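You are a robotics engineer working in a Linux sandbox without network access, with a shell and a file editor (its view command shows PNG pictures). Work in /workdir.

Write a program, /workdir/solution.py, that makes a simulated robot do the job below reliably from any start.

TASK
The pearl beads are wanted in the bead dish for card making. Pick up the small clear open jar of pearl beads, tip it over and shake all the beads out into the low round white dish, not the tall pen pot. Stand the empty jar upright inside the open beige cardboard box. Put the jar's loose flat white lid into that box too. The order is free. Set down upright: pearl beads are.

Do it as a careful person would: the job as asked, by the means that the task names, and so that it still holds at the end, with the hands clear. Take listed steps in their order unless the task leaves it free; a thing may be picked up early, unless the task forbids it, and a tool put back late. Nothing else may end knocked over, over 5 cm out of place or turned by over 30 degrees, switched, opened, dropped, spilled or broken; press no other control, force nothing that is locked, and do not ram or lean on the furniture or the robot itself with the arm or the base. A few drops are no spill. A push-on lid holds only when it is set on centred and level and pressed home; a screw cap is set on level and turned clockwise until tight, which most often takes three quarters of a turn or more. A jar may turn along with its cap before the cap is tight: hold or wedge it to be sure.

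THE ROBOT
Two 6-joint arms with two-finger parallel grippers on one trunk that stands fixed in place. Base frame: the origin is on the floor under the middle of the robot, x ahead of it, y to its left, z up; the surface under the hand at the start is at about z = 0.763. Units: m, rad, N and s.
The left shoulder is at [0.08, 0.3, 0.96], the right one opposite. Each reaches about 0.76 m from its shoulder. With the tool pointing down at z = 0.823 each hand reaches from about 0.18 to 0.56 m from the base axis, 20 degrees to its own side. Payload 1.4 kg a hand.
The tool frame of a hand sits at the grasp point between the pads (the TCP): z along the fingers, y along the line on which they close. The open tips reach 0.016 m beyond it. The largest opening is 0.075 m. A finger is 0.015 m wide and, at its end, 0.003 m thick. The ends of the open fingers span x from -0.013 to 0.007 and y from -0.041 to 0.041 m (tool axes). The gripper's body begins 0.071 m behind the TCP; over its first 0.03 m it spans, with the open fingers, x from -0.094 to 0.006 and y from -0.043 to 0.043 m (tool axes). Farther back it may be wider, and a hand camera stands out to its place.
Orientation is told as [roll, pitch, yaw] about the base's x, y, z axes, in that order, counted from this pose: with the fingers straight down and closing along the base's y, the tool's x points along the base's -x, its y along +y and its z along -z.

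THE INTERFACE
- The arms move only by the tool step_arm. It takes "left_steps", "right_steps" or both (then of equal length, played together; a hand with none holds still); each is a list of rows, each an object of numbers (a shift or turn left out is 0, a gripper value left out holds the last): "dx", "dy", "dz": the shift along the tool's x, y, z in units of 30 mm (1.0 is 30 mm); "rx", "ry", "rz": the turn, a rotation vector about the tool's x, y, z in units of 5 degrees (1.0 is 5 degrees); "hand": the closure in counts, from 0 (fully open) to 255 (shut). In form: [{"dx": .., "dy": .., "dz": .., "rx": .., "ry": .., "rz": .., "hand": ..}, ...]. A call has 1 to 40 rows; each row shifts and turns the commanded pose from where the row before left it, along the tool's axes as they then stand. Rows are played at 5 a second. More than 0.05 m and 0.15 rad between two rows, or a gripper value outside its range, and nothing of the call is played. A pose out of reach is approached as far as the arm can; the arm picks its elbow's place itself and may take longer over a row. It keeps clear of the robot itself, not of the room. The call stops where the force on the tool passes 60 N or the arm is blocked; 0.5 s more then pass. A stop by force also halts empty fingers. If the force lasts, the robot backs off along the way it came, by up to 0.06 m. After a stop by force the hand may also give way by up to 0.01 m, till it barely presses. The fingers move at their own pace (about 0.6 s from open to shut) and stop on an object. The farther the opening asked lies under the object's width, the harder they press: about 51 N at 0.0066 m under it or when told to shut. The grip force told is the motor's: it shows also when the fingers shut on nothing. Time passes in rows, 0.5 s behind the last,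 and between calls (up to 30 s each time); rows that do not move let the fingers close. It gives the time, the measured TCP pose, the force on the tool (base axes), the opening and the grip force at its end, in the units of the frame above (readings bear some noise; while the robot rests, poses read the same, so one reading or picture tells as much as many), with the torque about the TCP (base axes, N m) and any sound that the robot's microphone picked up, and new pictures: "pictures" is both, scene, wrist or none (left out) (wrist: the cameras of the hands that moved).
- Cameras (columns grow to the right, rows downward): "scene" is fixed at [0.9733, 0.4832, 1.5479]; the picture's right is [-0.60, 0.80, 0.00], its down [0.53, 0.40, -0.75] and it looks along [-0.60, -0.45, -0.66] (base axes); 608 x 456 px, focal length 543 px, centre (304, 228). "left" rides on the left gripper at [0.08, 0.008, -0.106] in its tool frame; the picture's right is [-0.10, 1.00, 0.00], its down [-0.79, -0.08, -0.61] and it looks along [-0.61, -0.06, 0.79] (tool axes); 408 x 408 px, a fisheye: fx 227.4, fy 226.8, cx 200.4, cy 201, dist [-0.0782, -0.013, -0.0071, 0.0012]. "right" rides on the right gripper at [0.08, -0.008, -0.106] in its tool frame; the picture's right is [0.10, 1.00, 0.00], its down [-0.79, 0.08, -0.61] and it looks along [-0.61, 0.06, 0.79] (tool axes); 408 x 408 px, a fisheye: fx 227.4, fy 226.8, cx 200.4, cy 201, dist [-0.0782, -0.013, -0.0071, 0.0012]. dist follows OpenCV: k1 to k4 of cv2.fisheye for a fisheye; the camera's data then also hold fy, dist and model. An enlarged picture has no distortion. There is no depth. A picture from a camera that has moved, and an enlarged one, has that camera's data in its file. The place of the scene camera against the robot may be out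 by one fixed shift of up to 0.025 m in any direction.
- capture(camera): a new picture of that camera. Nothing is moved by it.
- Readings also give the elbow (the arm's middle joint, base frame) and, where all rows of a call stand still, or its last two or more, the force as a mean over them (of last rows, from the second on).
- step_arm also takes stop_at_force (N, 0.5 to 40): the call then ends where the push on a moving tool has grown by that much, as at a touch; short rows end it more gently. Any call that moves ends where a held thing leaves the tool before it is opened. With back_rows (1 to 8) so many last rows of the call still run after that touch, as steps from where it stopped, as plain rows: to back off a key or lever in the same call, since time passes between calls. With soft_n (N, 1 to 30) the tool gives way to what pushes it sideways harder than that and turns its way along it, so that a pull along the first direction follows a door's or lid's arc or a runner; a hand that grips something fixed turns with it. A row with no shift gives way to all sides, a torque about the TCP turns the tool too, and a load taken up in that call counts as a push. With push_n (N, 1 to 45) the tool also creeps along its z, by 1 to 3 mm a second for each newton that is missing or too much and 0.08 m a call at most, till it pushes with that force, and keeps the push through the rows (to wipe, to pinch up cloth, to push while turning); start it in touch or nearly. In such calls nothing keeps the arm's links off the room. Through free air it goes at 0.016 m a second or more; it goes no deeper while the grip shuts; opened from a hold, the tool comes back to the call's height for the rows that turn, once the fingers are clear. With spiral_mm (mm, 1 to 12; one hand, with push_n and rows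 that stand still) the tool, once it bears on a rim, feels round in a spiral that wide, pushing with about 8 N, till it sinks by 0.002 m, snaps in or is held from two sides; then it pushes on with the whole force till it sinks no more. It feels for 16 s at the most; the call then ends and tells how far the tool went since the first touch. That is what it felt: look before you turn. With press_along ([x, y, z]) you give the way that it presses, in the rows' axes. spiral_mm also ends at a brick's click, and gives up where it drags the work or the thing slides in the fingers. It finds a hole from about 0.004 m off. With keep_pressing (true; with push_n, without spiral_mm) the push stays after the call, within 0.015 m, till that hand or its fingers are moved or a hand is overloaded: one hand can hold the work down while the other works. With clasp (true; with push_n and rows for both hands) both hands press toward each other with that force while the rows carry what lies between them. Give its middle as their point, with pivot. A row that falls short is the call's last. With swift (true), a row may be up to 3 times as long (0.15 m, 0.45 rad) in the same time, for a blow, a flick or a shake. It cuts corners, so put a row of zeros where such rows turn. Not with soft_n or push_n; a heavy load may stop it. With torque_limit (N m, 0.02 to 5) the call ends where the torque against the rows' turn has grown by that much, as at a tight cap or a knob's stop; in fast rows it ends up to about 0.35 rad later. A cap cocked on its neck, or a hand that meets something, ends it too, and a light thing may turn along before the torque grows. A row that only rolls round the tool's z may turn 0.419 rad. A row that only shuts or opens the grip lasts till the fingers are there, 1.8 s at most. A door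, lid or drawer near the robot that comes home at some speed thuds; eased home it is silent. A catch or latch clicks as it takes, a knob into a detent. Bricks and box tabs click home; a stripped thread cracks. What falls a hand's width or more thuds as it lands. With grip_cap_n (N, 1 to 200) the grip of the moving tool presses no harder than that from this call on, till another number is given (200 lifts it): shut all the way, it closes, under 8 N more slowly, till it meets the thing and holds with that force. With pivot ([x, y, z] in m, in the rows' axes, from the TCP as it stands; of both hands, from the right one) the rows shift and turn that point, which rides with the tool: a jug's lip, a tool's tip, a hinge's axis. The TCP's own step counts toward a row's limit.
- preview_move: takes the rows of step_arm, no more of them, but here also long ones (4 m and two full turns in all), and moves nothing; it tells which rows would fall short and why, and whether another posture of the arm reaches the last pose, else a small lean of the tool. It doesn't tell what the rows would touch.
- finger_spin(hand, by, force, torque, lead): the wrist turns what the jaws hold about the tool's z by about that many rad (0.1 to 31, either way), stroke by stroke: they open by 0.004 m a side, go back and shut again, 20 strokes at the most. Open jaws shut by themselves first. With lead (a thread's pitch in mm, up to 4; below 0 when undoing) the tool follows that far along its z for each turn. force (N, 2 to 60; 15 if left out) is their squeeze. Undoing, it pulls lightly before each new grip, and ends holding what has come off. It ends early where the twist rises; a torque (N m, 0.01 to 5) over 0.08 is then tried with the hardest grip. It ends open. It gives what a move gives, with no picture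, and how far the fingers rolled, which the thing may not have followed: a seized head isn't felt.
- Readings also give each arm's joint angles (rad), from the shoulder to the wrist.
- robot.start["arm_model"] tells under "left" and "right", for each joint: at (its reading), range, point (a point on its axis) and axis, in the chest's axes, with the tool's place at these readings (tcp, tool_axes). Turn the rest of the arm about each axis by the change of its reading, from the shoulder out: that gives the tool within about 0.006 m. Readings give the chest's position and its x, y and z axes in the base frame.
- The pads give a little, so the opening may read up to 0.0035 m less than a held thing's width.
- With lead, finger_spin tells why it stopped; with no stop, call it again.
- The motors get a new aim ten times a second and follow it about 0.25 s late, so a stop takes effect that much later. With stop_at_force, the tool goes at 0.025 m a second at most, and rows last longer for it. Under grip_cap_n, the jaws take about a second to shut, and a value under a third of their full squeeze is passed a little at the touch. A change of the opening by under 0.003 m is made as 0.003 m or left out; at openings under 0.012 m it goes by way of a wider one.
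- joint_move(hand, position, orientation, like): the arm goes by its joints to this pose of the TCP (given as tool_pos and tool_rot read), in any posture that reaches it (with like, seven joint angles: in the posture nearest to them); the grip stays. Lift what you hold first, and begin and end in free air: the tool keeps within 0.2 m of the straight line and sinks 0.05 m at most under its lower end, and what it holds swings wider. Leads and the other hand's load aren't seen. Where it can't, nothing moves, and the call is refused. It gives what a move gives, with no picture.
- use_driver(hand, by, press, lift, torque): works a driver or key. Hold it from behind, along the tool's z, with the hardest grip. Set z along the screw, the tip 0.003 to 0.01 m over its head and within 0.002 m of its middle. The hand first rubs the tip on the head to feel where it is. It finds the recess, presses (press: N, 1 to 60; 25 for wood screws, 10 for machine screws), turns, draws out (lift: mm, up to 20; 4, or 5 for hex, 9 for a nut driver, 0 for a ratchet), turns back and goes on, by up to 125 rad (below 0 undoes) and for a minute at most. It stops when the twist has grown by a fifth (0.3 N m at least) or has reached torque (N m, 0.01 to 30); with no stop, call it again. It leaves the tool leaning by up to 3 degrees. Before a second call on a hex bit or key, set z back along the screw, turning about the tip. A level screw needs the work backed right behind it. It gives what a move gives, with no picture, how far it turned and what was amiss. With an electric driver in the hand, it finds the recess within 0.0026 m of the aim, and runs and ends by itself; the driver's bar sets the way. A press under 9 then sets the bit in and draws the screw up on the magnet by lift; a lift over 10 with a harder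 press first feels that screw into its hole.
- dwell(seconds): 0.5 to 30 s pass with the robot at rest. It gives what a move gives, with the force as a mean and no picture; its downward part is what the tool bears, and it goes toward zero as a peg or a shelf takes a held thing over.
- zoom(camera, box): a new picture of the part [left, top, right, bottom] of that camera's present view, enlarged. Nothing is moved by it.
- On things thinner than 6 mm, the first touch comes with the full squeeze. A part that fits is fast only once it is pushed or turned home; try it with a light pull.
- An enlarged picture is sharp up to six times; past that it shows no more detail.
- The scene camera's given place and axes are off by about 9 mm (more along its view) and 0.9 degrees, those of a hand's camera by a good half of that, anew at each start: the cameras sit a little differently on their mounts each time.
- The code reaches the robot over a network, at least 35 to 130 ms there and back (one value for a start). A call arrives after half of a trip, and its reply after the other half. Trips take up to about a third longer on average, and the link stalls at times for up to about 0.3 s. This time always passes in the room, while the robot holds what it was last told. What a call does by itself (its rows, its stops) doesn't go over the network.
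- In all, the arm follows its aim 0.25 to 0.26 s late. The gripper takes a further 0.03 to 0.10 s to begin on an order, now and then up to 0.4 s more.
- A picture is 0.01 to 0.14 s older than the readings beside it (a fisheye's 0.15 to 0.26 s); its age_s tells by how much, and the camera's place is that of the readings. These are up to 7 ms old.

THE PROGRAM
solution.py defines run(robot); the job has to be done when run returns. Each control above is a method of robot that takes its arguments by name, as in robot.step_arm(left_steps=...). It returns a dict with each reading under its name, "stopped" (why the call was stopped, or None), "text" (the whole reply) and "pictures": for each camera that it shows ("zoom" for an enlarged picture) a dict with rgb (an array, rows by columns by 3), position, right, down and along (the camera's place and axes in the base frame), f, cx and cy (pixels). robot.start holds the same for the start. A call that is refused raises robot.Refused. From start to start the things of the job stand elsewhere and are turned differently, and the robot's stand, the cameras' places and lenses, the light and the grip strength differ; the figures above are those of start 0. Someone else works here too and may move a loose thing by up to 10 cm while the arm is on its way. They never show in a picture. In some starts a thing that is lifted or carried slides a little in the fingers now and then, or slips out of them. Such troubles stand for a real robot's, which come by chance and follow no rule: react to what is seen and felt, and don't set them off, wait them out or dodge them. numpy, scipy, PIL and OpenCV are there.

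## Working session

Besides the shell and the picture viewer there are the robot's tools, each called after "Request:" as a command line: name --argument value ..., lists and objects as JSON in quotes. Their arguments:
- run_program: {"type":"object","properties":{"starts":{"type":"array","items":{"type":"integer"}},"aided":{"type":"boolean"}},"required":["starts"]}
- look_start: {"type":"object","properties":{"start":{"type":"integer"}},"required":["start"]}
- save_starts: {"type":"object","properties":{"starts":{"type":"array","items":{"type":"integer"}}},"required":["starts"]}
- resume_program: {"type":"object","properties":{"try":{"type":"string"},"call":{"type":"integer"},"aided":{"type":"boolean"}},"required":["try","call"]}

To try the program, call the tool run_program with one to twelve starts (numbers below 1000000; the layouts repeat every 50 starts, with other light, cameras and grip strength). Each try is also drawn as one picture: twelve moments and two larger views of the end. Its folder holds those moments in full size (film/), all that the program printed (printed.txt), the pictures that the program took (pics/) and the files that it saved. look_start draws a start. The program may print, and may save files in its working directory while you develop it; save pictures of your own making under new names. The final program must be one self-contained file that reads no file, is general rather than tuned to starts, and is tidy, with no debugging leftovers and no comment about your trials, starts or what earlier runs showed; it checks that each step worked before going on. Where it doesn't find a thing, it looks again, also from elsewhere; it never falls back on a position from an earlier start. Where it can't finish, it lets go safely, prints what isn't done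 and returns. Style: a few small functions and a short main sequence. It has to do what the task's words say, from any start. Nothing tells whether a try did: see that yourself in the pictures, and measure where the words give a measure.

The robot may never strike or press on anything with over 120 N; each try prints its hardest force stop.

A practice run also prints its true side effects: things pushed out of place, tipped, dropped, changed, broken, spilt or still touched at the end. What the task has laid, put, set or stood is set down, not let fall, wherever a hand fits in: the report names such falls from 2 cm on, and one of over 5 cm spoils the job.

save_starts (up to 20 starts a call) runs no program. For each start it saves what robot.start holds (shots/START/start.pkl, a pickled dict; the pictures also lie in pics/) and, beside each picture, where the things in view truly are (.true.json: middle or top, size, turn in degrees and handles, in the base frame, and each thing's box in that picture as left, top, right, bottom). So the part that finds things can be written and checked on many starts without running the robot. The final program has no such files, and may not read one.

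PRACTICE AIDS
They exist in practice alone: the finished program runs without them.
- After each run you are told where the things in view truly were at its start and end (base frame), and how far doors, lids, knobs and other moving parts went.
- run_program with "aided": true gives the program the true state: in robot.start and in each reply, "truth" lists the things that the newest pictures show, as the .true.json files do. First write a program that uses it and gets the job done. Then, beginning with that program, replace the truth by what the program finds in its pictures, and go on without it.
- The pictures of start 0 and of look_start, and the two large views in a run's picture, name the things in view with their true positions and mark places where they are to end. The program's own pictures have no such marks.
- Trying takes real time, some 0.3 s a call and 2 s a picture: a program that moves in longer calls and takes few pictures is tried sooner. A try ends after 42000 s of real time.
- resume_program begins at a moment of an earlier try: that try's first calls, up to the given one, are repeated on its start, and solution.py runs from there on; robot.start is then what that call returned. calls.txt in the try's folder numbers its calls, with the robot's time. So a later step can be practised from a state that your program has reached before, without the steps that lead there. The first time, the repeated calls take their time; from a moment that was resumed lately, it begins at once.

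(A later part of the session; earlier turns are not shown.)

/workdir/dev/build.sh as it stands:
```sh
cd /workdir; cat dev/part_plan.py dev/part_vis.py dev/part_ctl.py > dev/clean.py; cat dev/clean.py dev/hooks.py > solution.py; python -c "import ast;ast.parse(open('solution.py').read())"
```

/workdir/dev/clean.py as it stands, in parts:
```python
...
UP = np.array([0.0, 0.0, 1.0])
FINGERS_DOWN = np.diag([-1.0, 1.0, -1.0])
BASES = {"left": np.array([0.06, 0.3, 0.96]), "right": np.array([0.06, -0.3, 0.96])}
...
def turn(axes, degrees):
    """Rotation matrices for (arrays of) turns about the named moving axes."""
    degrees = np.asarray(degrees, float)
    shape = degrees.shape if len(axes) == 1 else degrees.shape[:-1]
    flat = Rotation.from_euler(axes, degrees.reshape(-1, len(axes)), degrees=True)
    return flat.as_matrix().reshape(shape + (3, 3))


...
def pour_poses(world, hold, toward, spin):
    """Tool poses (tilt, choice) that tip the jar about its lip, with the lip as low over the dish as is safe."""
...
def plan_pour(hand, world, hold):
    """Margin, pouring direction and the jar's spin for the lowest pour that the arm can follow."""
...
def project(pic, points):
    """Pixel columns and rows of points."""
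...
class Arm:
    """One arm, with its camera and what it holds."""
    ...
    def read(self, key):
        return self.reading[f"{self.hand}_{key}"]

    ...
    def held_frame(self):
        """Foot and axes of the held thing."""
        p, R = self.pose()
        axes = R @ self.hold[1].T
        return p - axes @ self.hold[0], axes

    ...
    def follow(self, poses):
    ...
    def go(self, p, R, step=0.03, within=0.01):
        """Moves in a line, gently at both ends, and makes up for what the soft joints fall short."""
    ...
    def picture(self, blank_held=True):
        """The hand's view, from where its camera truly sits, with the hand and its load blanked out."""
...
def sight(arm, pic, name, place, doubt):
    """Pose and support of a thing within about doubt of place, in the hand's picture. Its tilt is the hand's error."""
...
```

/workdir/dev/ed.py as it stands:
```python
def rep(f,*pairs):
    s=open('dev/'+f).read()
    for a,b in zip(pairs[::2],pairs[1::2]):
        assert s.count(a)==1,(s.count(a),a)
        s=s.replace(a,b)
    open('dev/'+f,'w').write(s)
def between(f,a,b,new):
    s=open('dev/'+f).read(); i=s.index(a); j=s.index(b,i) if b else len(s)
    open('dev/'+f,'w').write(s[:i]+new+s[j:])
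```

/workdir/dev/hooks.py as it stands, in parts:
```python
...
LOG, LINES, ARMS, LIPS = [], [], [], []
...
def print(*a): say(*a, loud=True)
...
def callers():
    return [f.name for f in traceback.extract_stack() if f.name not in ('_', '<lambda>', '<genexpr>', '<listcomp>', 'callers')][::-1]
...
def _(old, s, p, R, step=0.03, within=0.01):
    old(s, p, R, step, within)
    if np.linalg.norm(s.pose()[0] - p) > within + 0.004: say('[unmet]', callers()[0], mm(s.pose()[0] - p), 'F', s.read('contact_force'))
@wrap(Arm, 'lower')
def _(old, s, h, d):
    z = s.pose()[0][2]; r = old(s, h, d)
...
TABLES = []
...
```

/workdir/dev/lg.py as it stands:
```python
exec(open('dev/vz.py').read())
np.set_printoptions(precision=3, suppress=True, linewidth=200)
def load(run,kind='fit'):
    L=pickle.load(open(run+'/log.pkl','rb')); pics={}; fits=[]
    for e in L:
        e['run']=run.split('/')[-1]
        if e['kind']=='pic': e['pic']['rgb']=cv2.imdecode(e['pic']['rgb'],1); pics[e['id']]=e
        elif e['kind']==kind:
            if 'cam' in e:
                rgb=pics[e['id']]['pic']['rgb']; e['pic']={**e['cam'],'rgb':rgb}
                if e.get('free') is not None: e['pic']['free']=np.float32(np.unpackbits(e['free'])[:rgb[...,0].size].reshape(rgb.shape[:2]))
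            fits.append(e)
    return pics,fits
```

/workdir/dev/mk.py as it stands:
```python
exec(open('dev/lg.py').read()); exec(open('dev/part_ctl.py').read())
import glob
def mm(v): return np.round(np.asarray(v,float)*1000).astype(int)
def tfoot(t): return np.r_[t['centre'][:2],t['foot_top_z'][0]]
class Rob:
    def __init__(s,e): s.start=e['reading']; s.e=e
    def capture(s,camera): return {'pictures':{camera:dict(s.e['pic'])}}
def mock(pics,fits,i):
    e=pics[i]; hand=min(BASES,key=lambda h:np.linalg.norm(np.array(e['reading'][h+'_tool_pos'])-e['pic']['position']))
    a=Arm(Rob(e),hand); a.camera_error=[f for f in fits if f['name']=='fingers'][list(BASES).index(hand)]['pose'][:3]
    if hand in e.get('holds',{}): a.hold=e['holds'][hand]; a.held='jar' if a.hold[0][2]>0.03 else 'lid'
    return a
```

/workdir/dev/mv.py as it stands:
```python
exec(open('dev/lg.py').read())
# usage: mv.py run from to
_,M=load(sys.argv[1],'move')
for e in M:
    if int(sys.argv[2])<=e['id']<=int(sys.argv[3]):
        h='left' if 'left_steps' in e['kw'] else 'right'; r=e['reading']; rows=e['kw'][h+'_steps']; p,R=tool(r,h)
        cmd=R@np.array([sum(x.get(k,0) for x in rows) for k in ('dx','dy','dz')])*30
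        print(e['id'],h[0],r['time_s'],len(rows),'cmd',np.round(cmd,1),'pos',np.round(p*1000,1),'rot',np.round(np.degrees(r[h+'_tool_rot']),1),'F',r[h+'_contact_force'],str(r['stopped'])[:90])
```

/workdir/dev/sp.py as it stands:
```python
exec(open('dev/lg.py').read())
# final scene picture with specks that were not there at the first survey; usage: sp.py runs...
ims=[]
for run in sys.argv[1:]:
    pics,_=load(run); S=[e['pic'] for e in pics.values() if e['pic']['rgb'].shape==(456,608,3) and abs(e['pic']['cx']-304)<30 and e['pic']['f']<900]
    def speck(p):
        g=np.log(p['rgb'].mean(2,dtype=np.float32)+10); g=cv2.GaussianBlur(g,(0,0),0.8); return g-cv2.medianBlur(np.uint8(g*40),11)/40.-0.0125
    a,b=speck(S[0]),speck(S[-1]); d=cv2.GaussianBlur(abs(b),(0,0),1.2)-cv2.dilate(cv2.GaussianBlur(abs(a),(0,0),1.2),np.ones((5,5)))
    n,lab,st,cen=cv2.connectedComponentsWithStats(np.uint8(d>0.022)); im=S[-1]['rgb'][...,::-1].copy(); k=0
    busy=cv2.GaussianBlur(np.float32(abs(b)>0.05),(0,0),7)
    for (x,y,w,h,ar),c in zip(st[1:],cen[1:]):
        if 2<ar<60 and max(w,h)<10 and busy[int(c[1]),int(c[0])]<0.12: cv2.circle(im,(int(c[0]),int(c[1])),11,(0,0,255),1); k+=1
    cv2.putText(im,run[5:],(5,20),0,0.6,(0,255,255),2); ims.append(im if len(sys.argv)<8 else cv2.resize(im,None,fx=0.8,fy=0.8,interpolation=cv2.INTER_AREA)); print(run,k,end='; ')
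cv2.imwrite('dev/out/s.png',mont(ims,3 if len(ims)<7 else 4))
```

```bash
cd /workdir && cat > dev/q13.py <<'E'
exec(open('dev/mk.py').read()); import re
for run in sorted(glob.glob('runs/021_*')+glob.glob('runs/018_*')):
    pics,fits=load(run); _,M=load(run,'move'); txt=open(run+'/detail.txt').read()
    looks=[int(x) for x in re.findall(r'#(\d+)   => pour dish',txt)][1::2]; lips=re.findall(r'#(\d+) LIPS (\[.*\])',txt)
    for look,(end,L) in zip(looks,lips):
        a=mock(pics,fits,look); g=[f for f in fits if f['id']==look and f['name']=='dish'][0]['guess']
        place,_=sight(a,a.picture(),'dish',g,0.007); rows=[]
        for e in M:
            if look<e['id']<int(end)-3:
                a.reading=e['reading']; f,ax=a.held_frame(); z=ax[:,2]; u=z*[1,1,0]/np.hypot(*z[:2]); t=np.arccos(z[2])
                lip=f+0.066*z+0.025*(u*np.cos(t)-UP*np.sin(t))-place[:3]-0.046*UP
                rows.append((np.degrees(t),lip@u,lip@np.cross(UP,u),lip[2]))
        rows=np.array(rows); B=[mm(rows[abs(rows[:,0]-t).argmin(),1:]) for t in (100,115,130)]; T=[np.array(x[1:]) for x in eval(L)]
        v=turn('XY',place[4:])[:,2]
        print(run[5:],round(np.degrees(np.arctan2(u[1],u[0]))),'bel',*B,'true-bel',*[t-b for t,b in zip(T,B)],'tilt',np.round(np.degrees([v@u,v@np.cross(UP,u)]),1))
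E
python dev/q13.py | sed 's/  */ /g; s/\[ /[/g; s/_start/_/'
```

```text
018_18 87 bel [-20 0 13] [-20 -2 16] [-15 0 40] true-bel [-4 -5 5] [-4 -5 5] [-7 -5 7] tilt [-0.5 1. ]
018_20 -20 bel [-21 1 17] [-21 -1 23] [-14 0 72] true-bel [2 -2 0] [0 -2 0] [-3 -2 -15] tilt [2. -0.8]
018_3 100 bel [-20 1 11] [-20 -1 15] [-16 1 40] true-bel [-5 5 1] [-4 8 -1] [-6 12 -6] tilt [1.6 -3.7]
018_33 77 bel [-19 -1 13] [-20 0 15] [-17 0 39] true-bel [-6 6 -3] [-8 10 -6] [-10 15 -6] tilt [1.3 -3.5]
018_8 -100 bel [-21 0 12] [-20 0 14] [-16 0 39] true-bel [4 1 3] [4 2 2] [6 2 0] tilt [0.5 3.1]
018_80 76 bel [-20 -2 16] [-21 1 20] [-15 0 46] true-bel [1 2 3] [2 -5 16] [3 -3 1] tilt [-1.3 4.3]
018_80 77 bel [-20 1 12] [-21 0 23] [-17 2 52] true-bel [-1 -5 10] [3 -5 10] [3 -10 -4] tilt [-1. 2.7]
018_89 -105 bel [-20 -1 11] [-19 -1 24] [-15 0 47] true-bel [-4 7 4] [0 4 3] [4 1 -5] tilt [2.9 -1. ]
018_89 -106 bel [-20 -1 13] [-20 1 24] [-16 0 47] true-bel [-3 8 0] [2 -1 -1] [3 2 -4] tilt [4.9 -1.1]
018_9 103 bel [-19 0 12] [-20 0 14] [-17 1 38] true-bel [0 -5 6] [1 -7 9] [3 -11 8] tilt [1.4 2.4]
021_102 98 bel [-19 -1 14] [-20 0 24] [-16 -1 46] true-bel [2 -2 5] [3 -4 4] [4 -2 4] tilt [0.3 -1. ]
021_105 92 bel [-20 0 13] [-20 -1 25] [-16 0 46] true-bel [-4 -2 2] [-5 -1 1] [-9 2 -1] tilt [0.8 -2. ]
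021_110 -93 bel [-20 -1 13] [-20 0 22] [-16 0 43] true-bel [3 0 3] [4 -1 0] [2 -1 -1] tilt [0.6 4.2]
021_111 -78 bel [-20 0 13] [-20 1 18] [-16 1 44] true-bel [0 9 3] [0 7 6] [1 6 1] tilt [2.3 0.9]
021_111 102 bel [-21 -2 13] [-21 -1 17] [-17 2 37] true-bel [8 6 5] [10 5 6] [14 0 6] tilt [0.7 -0.4]
021_112 78 bel [-20 0 13] [-20 -1 20] [-17 -1 41] true-bel [-2 0 -1] [-2 0 -1] [-3 2 -1] tilt [1.5 -1.5]
021_113 74 bel [-20 -1 13] [-20 -1 23] [-16 1 44] true-bel [1 -2 10] [3 -3 9] [6 -5 8] tilt [-2.1 -0.3]
021_114 83 bel [-19 -1 13] [-20 -1 21] [-15 -1 42] true-bel [-3 6 -4] [-6 10 -6] [-10 16 -9] tilt [2.3 0.1]
021_115 -91 bel [-21 0 13] [-20 1 21] [-17 -1 43] true-bel [5 4 10] [6 6 11] [9 9 10] tilt [-1.4 -0. ]
021_116 -91 bel [-19 0 12] [-21 0 22] [-16 0 45] true-bel [6 13 12] [9 16 13] [12 20 12] tilt [-1.8 -0.9]
021_117 68 bel [-20 0 13] [-20 0 25] [-15 0 46] true-bel [2 2 2] [4 2 1] [4 2 0] tilt [0. 0.1]
021_119 83 bel [-19 -1 15] [-20 0 26] [-17 1 47] true-bel [6 2 8] [5 -1 15] [6 -2 8] tilt [2.2 2.7]
021_119 -90 bel [-19 1 14] [-20 -1 26] [-16 0 49] true-bel [5 9 10] [9 14 14] [10 14 6] tilt [0.5 1.9]
021_121 -94 bel [-20 1 12] [-21 0 22] [-17 0 43] true-bel [2 3 5] [4 4 4] [5 4 3] tilt [-0.1 4.3]
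```

```bash
cd /workdir && cat dev/x.sh dev/e6.py; python dev/sp.py runs/021_start116; grep -n "" runs/021_start116/calls.txt | sed -n '72,97p' | cut -c1-60 | tr '\n' ';'; cat runs/021_start116/printed.txt
```

```text
cd /workdir; (cat dev/clean.py dev/$1; echo "PARAM=$2; PICS=${3:-0}") > solution.py

def run(robot):
    ALONG, ACROSS, H = PARAM
    arm = Arm(robot, 'left'); arm.held = 'jar'
    arm.hold = (np.array([0.0043, 0, 0.0431]), np.array([[-0.5428, 0.00444, 0.83985], [0.00469, 0.99999, -0.00226], [-0.83985, 0.00271, -0.54282]]))
    T = {}
    def upd():
        for t in arm.reading.get('truth', []): T[t['name']] = t
    arm.reading = robot.step_arm(left_steps=[{}], pictures='both'); upd()
    toward, spin = 72, -22; u = turn('Z', toward)[:, 0]; w = np.cross(UP, u)
    def lip():
        j = T['pearl beads jar']; a = np.radians(j['tilt'])
        l = np.subtract(j['centre'], T['bead dish']['centre']) + 0.033 * (u * np.sin(a) + UP * np.cos(a)) + 0.025 * (u * np.cos(a) - UP * np.sin(a)) - 0.023 * UP
        return j['tilt'], *np.round(np.array([l @ u, l @ w, l[2]]) * 1000).astype(int).tolist()
    out = []
    for k in [10, 10] + list(range(11, 27)):
        f, ax = arm.held_frame(); e = f + 0.033 * ax[:, 2] - T['pearl beads jar']['centre']
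        world = {'dish': np.r_[np.array([0.579, 0.155, 0.754]) + e, 0], 'box': np.array([0.42, -0.217, 0.754, 11])}
        p, R, l = pour_poses(world, arm.hold, toward, spin)
        short = np.interp(k * 5, [100, 130], [0.014, 0.019])
        P = p[k, 0] + (short + ALONG) * u + ACROSS * w + (H - 0.017) * UP
        arm.go(P, R[k, 0], 0.012 if k == 10 else 0.005, 0.005); upd()
        if k in (16, 18, 20, 22, 24, 26): out.append(lip())
        if PICS and 14 <= k <= 25: robot.zoom(camera='left', box=[120, 90, 300, 270])
    print(PARAM, out)
    arm.follow(list(zip(p[25:9:-1, 0] + P - p[26, 0], R[25:9:-1, 0]))); robot.capture(camera='left')
runs/021_start116 1; 72:72 106.8 s step_arm;73:73 106.8 s capture;74:74 112.4 s step_arm;75:75 113.6 s step_arm;76:76 115.0 s step_arm;77:77 115.9 s step_arm;78:78 116.9 s step_arm;79:79 117.8 s step_arm;80:80 118.8 s step_arm;81:81 119.8 s step_arm;82:82 120.7 s step_arm;83:83 121.7 s step_arm;84:84 122.7 s step_arm;85:85 123.7 s step_arm;86:86 124.8 s step_arm;87:87 126.2 s step_arm;88:88 127.3 s step_arm;89:89 128.1 s step_arm;90:90 130.1 s step_arm;91:91 130.8 s step_arm;92:92 132.8 s step_arm;93:93 133.8 s step_arm;94:94 135.8 s step_arm;95:95 138.8 s step_arm;96:96 138.8 s capture;97:97 139.2 s capture;
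```

View /workdir/dev/out/s.png

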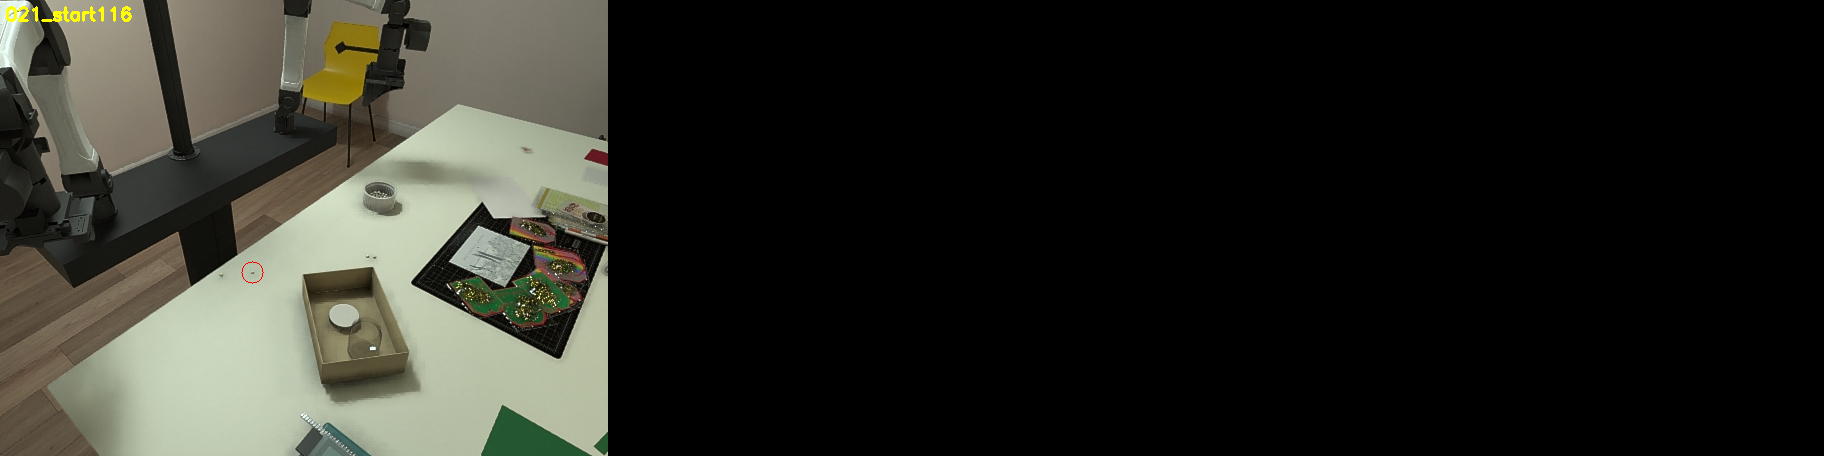

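```bash
cd /workdir && printf 'def run(robot):\n    robot.dwell(seconds=2)\n' > solution.py; python dev/mv.py runs/021_start116 80 90 | cut -c1-110
```

```text
80 l 118.8 2 cmd [ 1.4 -2.3 -1. ] pos [433.1 321.3 842.8] rot [ 17.8  31.5 -80.5] F [-3.4, 3.0, 0.8] None
81 l 119.8 2 cmd [ 0.3 -2.1  0.4] pos [434.7 320.  843.5] rot [ 18.3  36.3 -80.2] F [-1.7, 1.4, 1.2] None
82 l 120.7 2 cmd [-1.3 -3.   2. ] pos [433.6 316.2 844.6] rot [ 19.6  41.1 -79.3] F [-3.0, 3.2, 0.5] None
83 l 121.7 2 cmd [-0.2 -1.6  4.5] pos [433.1 316.  849.1] rot [ 21.4  46.  -78. ] F [-2.4, 3.0, 1.1] None
84 l 122.7 2 cmd [ 0.3 -3.9  4.6] pos [433.2 312.3 855. ] rot [ 23.2  51.2 -77. ] F [-5.2, 3.9, 1.1] None
85 l 123.7 2 cmd [ 0.2 -2.7  4.6] pos [433.3 310.5 858.8] rot [ 24.8  55.9 -75.5] F [-5.0, 5.4, 1.8] None
86 l 124.8 3 cmd [ 0.1 -3.8  8.5] pos [434.  306.6 867.8] rot [ 27.8  60.9 -72.7] F [2.6, -1.4, -1.2] None
87 l 126.2 4 cmd [-0.6 -4.5  9.2] pos [432.6 302.5 877.6] rot [ 30.7  65.5 -70.4] F [-5.1, 6.1, 2.4] None
88 l 127.3 3 cmd [ 0.8 -5.1  5.8] pos [433.7 298.  884.1] rot [ 35.6  70.4 -65.9] F [-3.9, 5.7, 1.0] None
89 l 128.1 1 cmd [-0.3 -0.2 -0.4] pos [433.7 298.  884.1] rot [ 36.1  70.2 -65.4] F [-2.7, 3.3, 1.6] None
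90 l 130.1 7 cmd [-0.3 -0.2 -0.4] pos [432.4 297.2 882.4] rot [ 35.9  71.  -65.9] F [-3.5, 4.4, 0.7] None
```

Request:
resume_program --try "021_start116" --call 86

```text
start 116: the program ran to its end; ended at 127 s after 1 calls; force stops 0; side effects: jar pearls tipped; jar pearls is still touched; something was spilt; picture: runs/022_start116/film.png
truly, at the start (base frame, m): pearl beads jar middle [0.553, 0.089, 0.788], turned 119.0 degrees; bead dish middle [0.428, 0.285, 0.778], turned 148.0 degrees; card box top [0.627, -0.122, 0.757], turned -130.0 degrees; jar lid middle [0.463, 0.092, 0.761], turned -89.0 degrees; card box middle [0.627, -0.122, 0.785], turned -130.0 degrees; cover of the winter card middle [0.745, 0.279, 0.759], turned to -0.0 degrees (shut 0.0, open 170.0); paper sheet middle [0.672, 0.552, 0.757], its own corners [[0.648, 0.679, 0.756], [0.547, 0.582, 0.756], [0.696, 0.426, 0.759], [0.797, 0.523, 0.759]], 100% lying open; paper sheet middle [0.674, 0.557, 0.757], its own corners [[0.648, 0.683, 0.756], [0.549, 0.584, 0.756], [0.701, 0.431, 0.759], [0.8, 0.53, 0.759]], 100% lying open; craft mat middle [0.797, 0.3, 0.757], turned -89.0 degrees; gift tag middle [0.79, 0.436, 0.768], turned -75.0 degrees; gift tag middle [0.778, 0.123, 0.765], turned -122.0 degrees; press cover plate middle [0.818, -0.388, 0.798], turned to 0.0 degrees (shut 0.0, open 108.0); press bed middle [0.82, -0.387, 0.79], slid to 0.0 (shut 0.0, open 0.25)
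truly, at the end (base frame, m): pearl beads jar middle [0.446, 0.312, 0.882], turned -47.0 degrees; bead dish middle [0.428, 0.285, 0.778], turned 148.0 degrees; card box top [0.627, -0.122, 0.757], turned -130.0 degrees; jar lid middle [0.605, -0.109, 0.765], turned -67.0 degrees; card box middle [0.627, -0.122, 0.785], turned -130.0 degrees; cover of the winter card middle [0.745, 0.279, 0.759], turned to -0.0 degrees (shut 0.0, open 170.0); paper sheet middle [0.672, 0.552, 0.757], its own corners [[0.648, 0.679, 0.756], [0.547, 0.582, 0.756], [0.696, 0.426, 0.759], [0.797, 0.523, 0.759]], 100% lying open; paper sheet middle [0.674, 0.557, 0.757], its own corners [[0.648, 0.683, 0.756], [0.549, 0.584, 0.756], [0.701, 0.431, 0.759], [0.8, 0.53, 0.759]], 100% lying open; craft mat middle [0.797, 0.3, 0.757], turned -89.0 degrees; gift tag middle [0.79, 0.436, 0.768], turned -75.0 degrees; gift tag middle [0.778, 0.123, 0.765], turned -122.0 degrees; gift tag middle [0.867, 0.367, 0.765], turned -68.0 degrees
truly, parts that move: cover of the winter card turns from 0 (shut) to 170 (open) degrees: -0 at the start, -0 to -0 on the way, -0 at the end; press cover plate turns from 0 (shut) to 108 (open) degrees: 0 at the start, 0 to 0 on the way, 0 at the end; press bed slides from 0 (shut) to 250 (open) mm: 0 at the start, 0 to 0 on the way, 0 at the end; press crank turns from 0 (shut) to 1800 (open) degrees: 0 at the start, 0 to 0 on the way, 0 at the end; press roller turns from 0 (shut) to 360 (open) degrees: -0 at the start, -0 to -0 on the way, -0 at the end
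```

```bash
cd /workdir && cat > dev/st.py <<'E'
# prints a header with the program's state at a dish look: st.py run call
exec(open('dev/mk.py').read()); import re
run,look=sys.argv[1],int(sys.argv[2]); pics,fits=load(run)
a=mock(pics,fits,look); g=[f for f in fits if f['id']==look and f['name']=='dish'][0]['guess']; place,_=sight(a,a.picture(),'dish',g,0.007)
b=pics[look]['truth']['box']
print(f"HAND={a.hand!r}; HOLD=(np.array({a.hold[0].tolist()}),np.array({a.hold[1].tolist()})); DISH=np.array({place[:4].tolist()}); BOX=np.array({[*tfoot(b).tolist(),b['yaw']]})")
print("CAMERR=",[f['pose'][:3].tolist() for f in fits if f['name']=='fingers'])
E
cat > dev/e7.py <<'E'

def run(robot):
    arms = [Arm(robot, h) for h in BASES]
    for a, e in zip(arms, CAMERR): a.camera_error = np.array(e)
    arm = next(a for a in arms if a.hand == HAND); other = next(a for a in arms if a is not arm)
    arm.held, arm.hold = 'jar', HOLD; world = {'dish': DISH, 'box': BOX}
    _, toward, spin = plan_pour(arm.hand, world, arm.hold)
    p, R, _ = pour_poses(world, arm.hold, toward, spin); poses = list(zip(p[:, 0], R[:, 0]))
    heading = 72
    other.go(DISH[:3] - 0.24 * turn('Z', heading)[:, 0] + 0.12 * UP, turn('ZY', [heading, -20]) @ FINGERS_DOWN)
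    arm.go(*poses[10], 0.012, 0.004); arm.follow(poses[11:14]); ims = [[], []]
    for k in range(14, 23):
        arm.go(*poses[k], 0.005, 0.005)
        if k in (16, 18, 20, 22):
            ims[0].append(robot.zoom(camera=arm.hand, box=[110, 120, 310, 320])['pictures']['zoom']['rgb'])
            pic = robot.capture(camera=other.hand)['pictures'][other.hand]; u, v = project(pic, DISH[:3] + 0.06 * UP)
            z = robot.zoom(camera=other.hand, box=[int(u - 55), int(v - 55), int(u + 55), int(v + 55)])['pictures']['zoom']; ims[1].append(z['rgb'])
    print({k: v for k, v in z.items() if k != 'rgb'}, {k: v for k, v in pic.items() if k != 'rgb'}, z['rgb'].shape)
    cv2.imwrite('two.png', np.uint8(255 * (np.vstack([np.hstack([cv2.resize(i, (400, 400)) for i in r]) for r in ims])[..., ::-1] / 255.) ** 0.8))
E
(cat dev/clean.py dev/e7.py; python dev/st.py runs/021_start116 73) > solution.py
```

```text
(no output)
```

Request:
resume_program --try "021_start116" --call 73

```text
start 116: the program ran to its end; ended at 128 s after 24 calls; force stops 0; side effects: jar pearls tipped; jar pearls is still touched; picture: runs/023_start116/film.png
truly, at the start (base frame, m): pearl beads jar middle [0.553, 0.089, 0.788], turned 119.0 degrees; bead dish middle [0.428, 0.285, 0.778], turned 148.0 degrees; card box top [0.627, -0.122, 0.757], turned -130.0 degrees; jar lid middle [0.463, 0.092, 0.761], turned -89.0 degrees; card box middle [0.627, -0.122, 0.785], turned -130.0 degrees; cover of the winter card middle [0.745, 0.279, 0.759], turned to -0.0 degrees (shut 0.0, open 170.0); paper sheet middle [0.672, 0.552, 0.757], its own corners [[0.648, 0.679, 0.756], [0.547, 0.582, 0.756], [0.696, 0.426, 0.759], [0.797, 0.523, 0.759]], 100% lying open;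 paper sheet middle [0.674, 0.557, 0.757], its own corners [[0.648, 0.683, 0.756], [0.549, 0.584, 0.756], [0.701, 0.431, 0.759], [0.8, 0.53, 0.759]], 100% lying open; craft mat middle [0.797, 0.3, 0.757], turned -89.0 degrees; gift tag middle [0.79, 0.436, 0.768], turned -75.0 degrees; gift tag middle [0.778, 0.123, 0.765], turned -122.0 degrees; press cover plate middle [0.818, -0.388, 0.798], turned to 0.0 degrees (shut 0.0, open 108.0); press bed middle [0.82, -0.387, 0.79], slid to 0.0 (shut 0.0, open 0.25)
truly, at the end (base frame, m): pearl beads jar middle [0.444, 0.321, 0.864], turned -34.0 degrees; bead dish middle [0.428, 0.285, 0.778], turned 148.0 degrees; card box top [0.627, -0.122, 0.757], turned -130.0 degrees; jar lid middle [0.605, -0.109, 0.765], turned -67.0 degrees; card box middle [0.627, -0.122, 0.785], turned -130.0 degrees; cover of the winter card middle [0.745, 0.279, 0.759], turned to -0.0 degrees (shut 0.0, open 170.0); winter card middle [0.745, 0.279, 0.759], turned -88.0 degrees; paper sheet middle [0.672, 0.552, 0.757], its own corners [[0.648, 0.679, 0.756], [0.547, 0.582, 0.756], [0.696, 0.426, 0.759], [0.797, 0.523, 0.759]], 100% lying open; paper sheet middle [0.674, 0.557, 0.757], its own corners [[0.648, 0.683, 0.756], [0.549, 0.584, 0.756], [0.701, 0.431, 0.759], [0.8, 0.53, 0.759]], 100% lying open; craft mat middle [0.797, 0.3, 0.757], turned -89.0 degrees; gift tag middle [0.79, 0.436, 0.768], turned -75.0 degrees; gift tag middle [0.778, 0.123, 0.765], turned -122.0 degrees; gift tag middle [0.867, 0.367, 0.765], turned -68.0 degrees
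truly, parts that move: cover of the winter card turns from 0 (shut) to 170 (open) degrees: -0 at the start, -0 to -0 on the way, -0 at the end; press cover plate turns from 0 (shut) to 108 (open) degrees: 0 at the start, 0 to 0 on the way, 0 at the end; press bed slides from 0 (shut) to 250 (open) mm: 0 at the start, 0 to 0 on the way, 0 at the end; press crank turns from 0 (shut) to 1800 (open) degrees: 0 at the start, 0 to 0 on the way, 0 at the end; press roller turns from 0 (shut) to 360 (open) degrees: -0 at the start, -0 to -0 on the way, -0 at the end
{'position': array([ 0.3309, -0.0633,  0.9589]), 'right': array([-0.9713,  0.2302, -0.0589]), 'down': array([0.0754, 0.5336, 0.8424]), 'along': array([ 0.2253,  0.8139, -0.5356]), 'f': 751.3, 'cx': 236.7, 'cy': 41.0, 'age_s': 0.208} {'position': array([ 0.3309, -0.0633,  0.9589]), 'right': array([-0.9713,  0.2302, -0.0589]), 'down': array([0.0754, 0.5336, 0.8424]), 'along': array([ 0.2253,  0.8139, -0.5356]), 'f': 227.4, 'cx': 200.4, 'cy': 201.0, 'fy': 226.8, 'dist': array([-0.0782, -0.013 , -0.0071,  0.0012]), 'model': 'fisheye', 'age_s': 0.215} (408, 408, 3)
```

View /workdir/runs/023_start116/two.png

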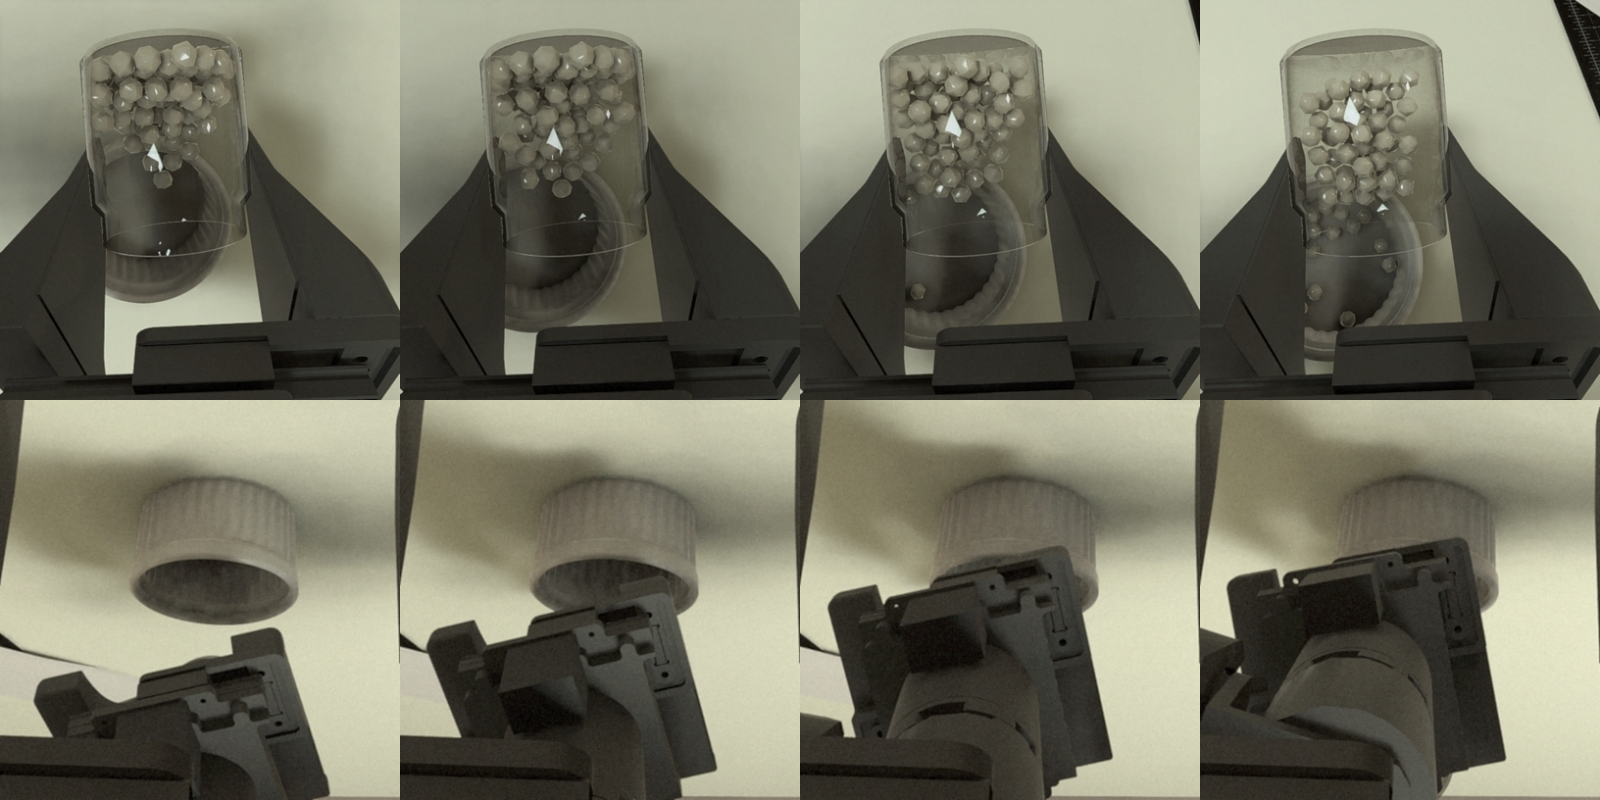

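```bash
cd /workdir && cat > dev/tmp.py <<'E'
exec(open('dev/ed.py').read())
rep('hooks.py','''    old(s, p, R, step, within)
''','''    old(s, p, R, step, within)
    if callers()[0] == 'pour' and any(abs(np.degrees(np.arccos((R @ s.hold[1].T)[2, 2])) - t) < 1 for t in (80, 90, 100)):
        s.robot.zoom(camera=s.hand, box=[125, 155, 275, 305]); LOG[-1]['aim'] = TABLES[0].world['dish'].copy()
''')
E
python dev/tmp.py && bash dev/build.sh
```

```text
(no output)
```

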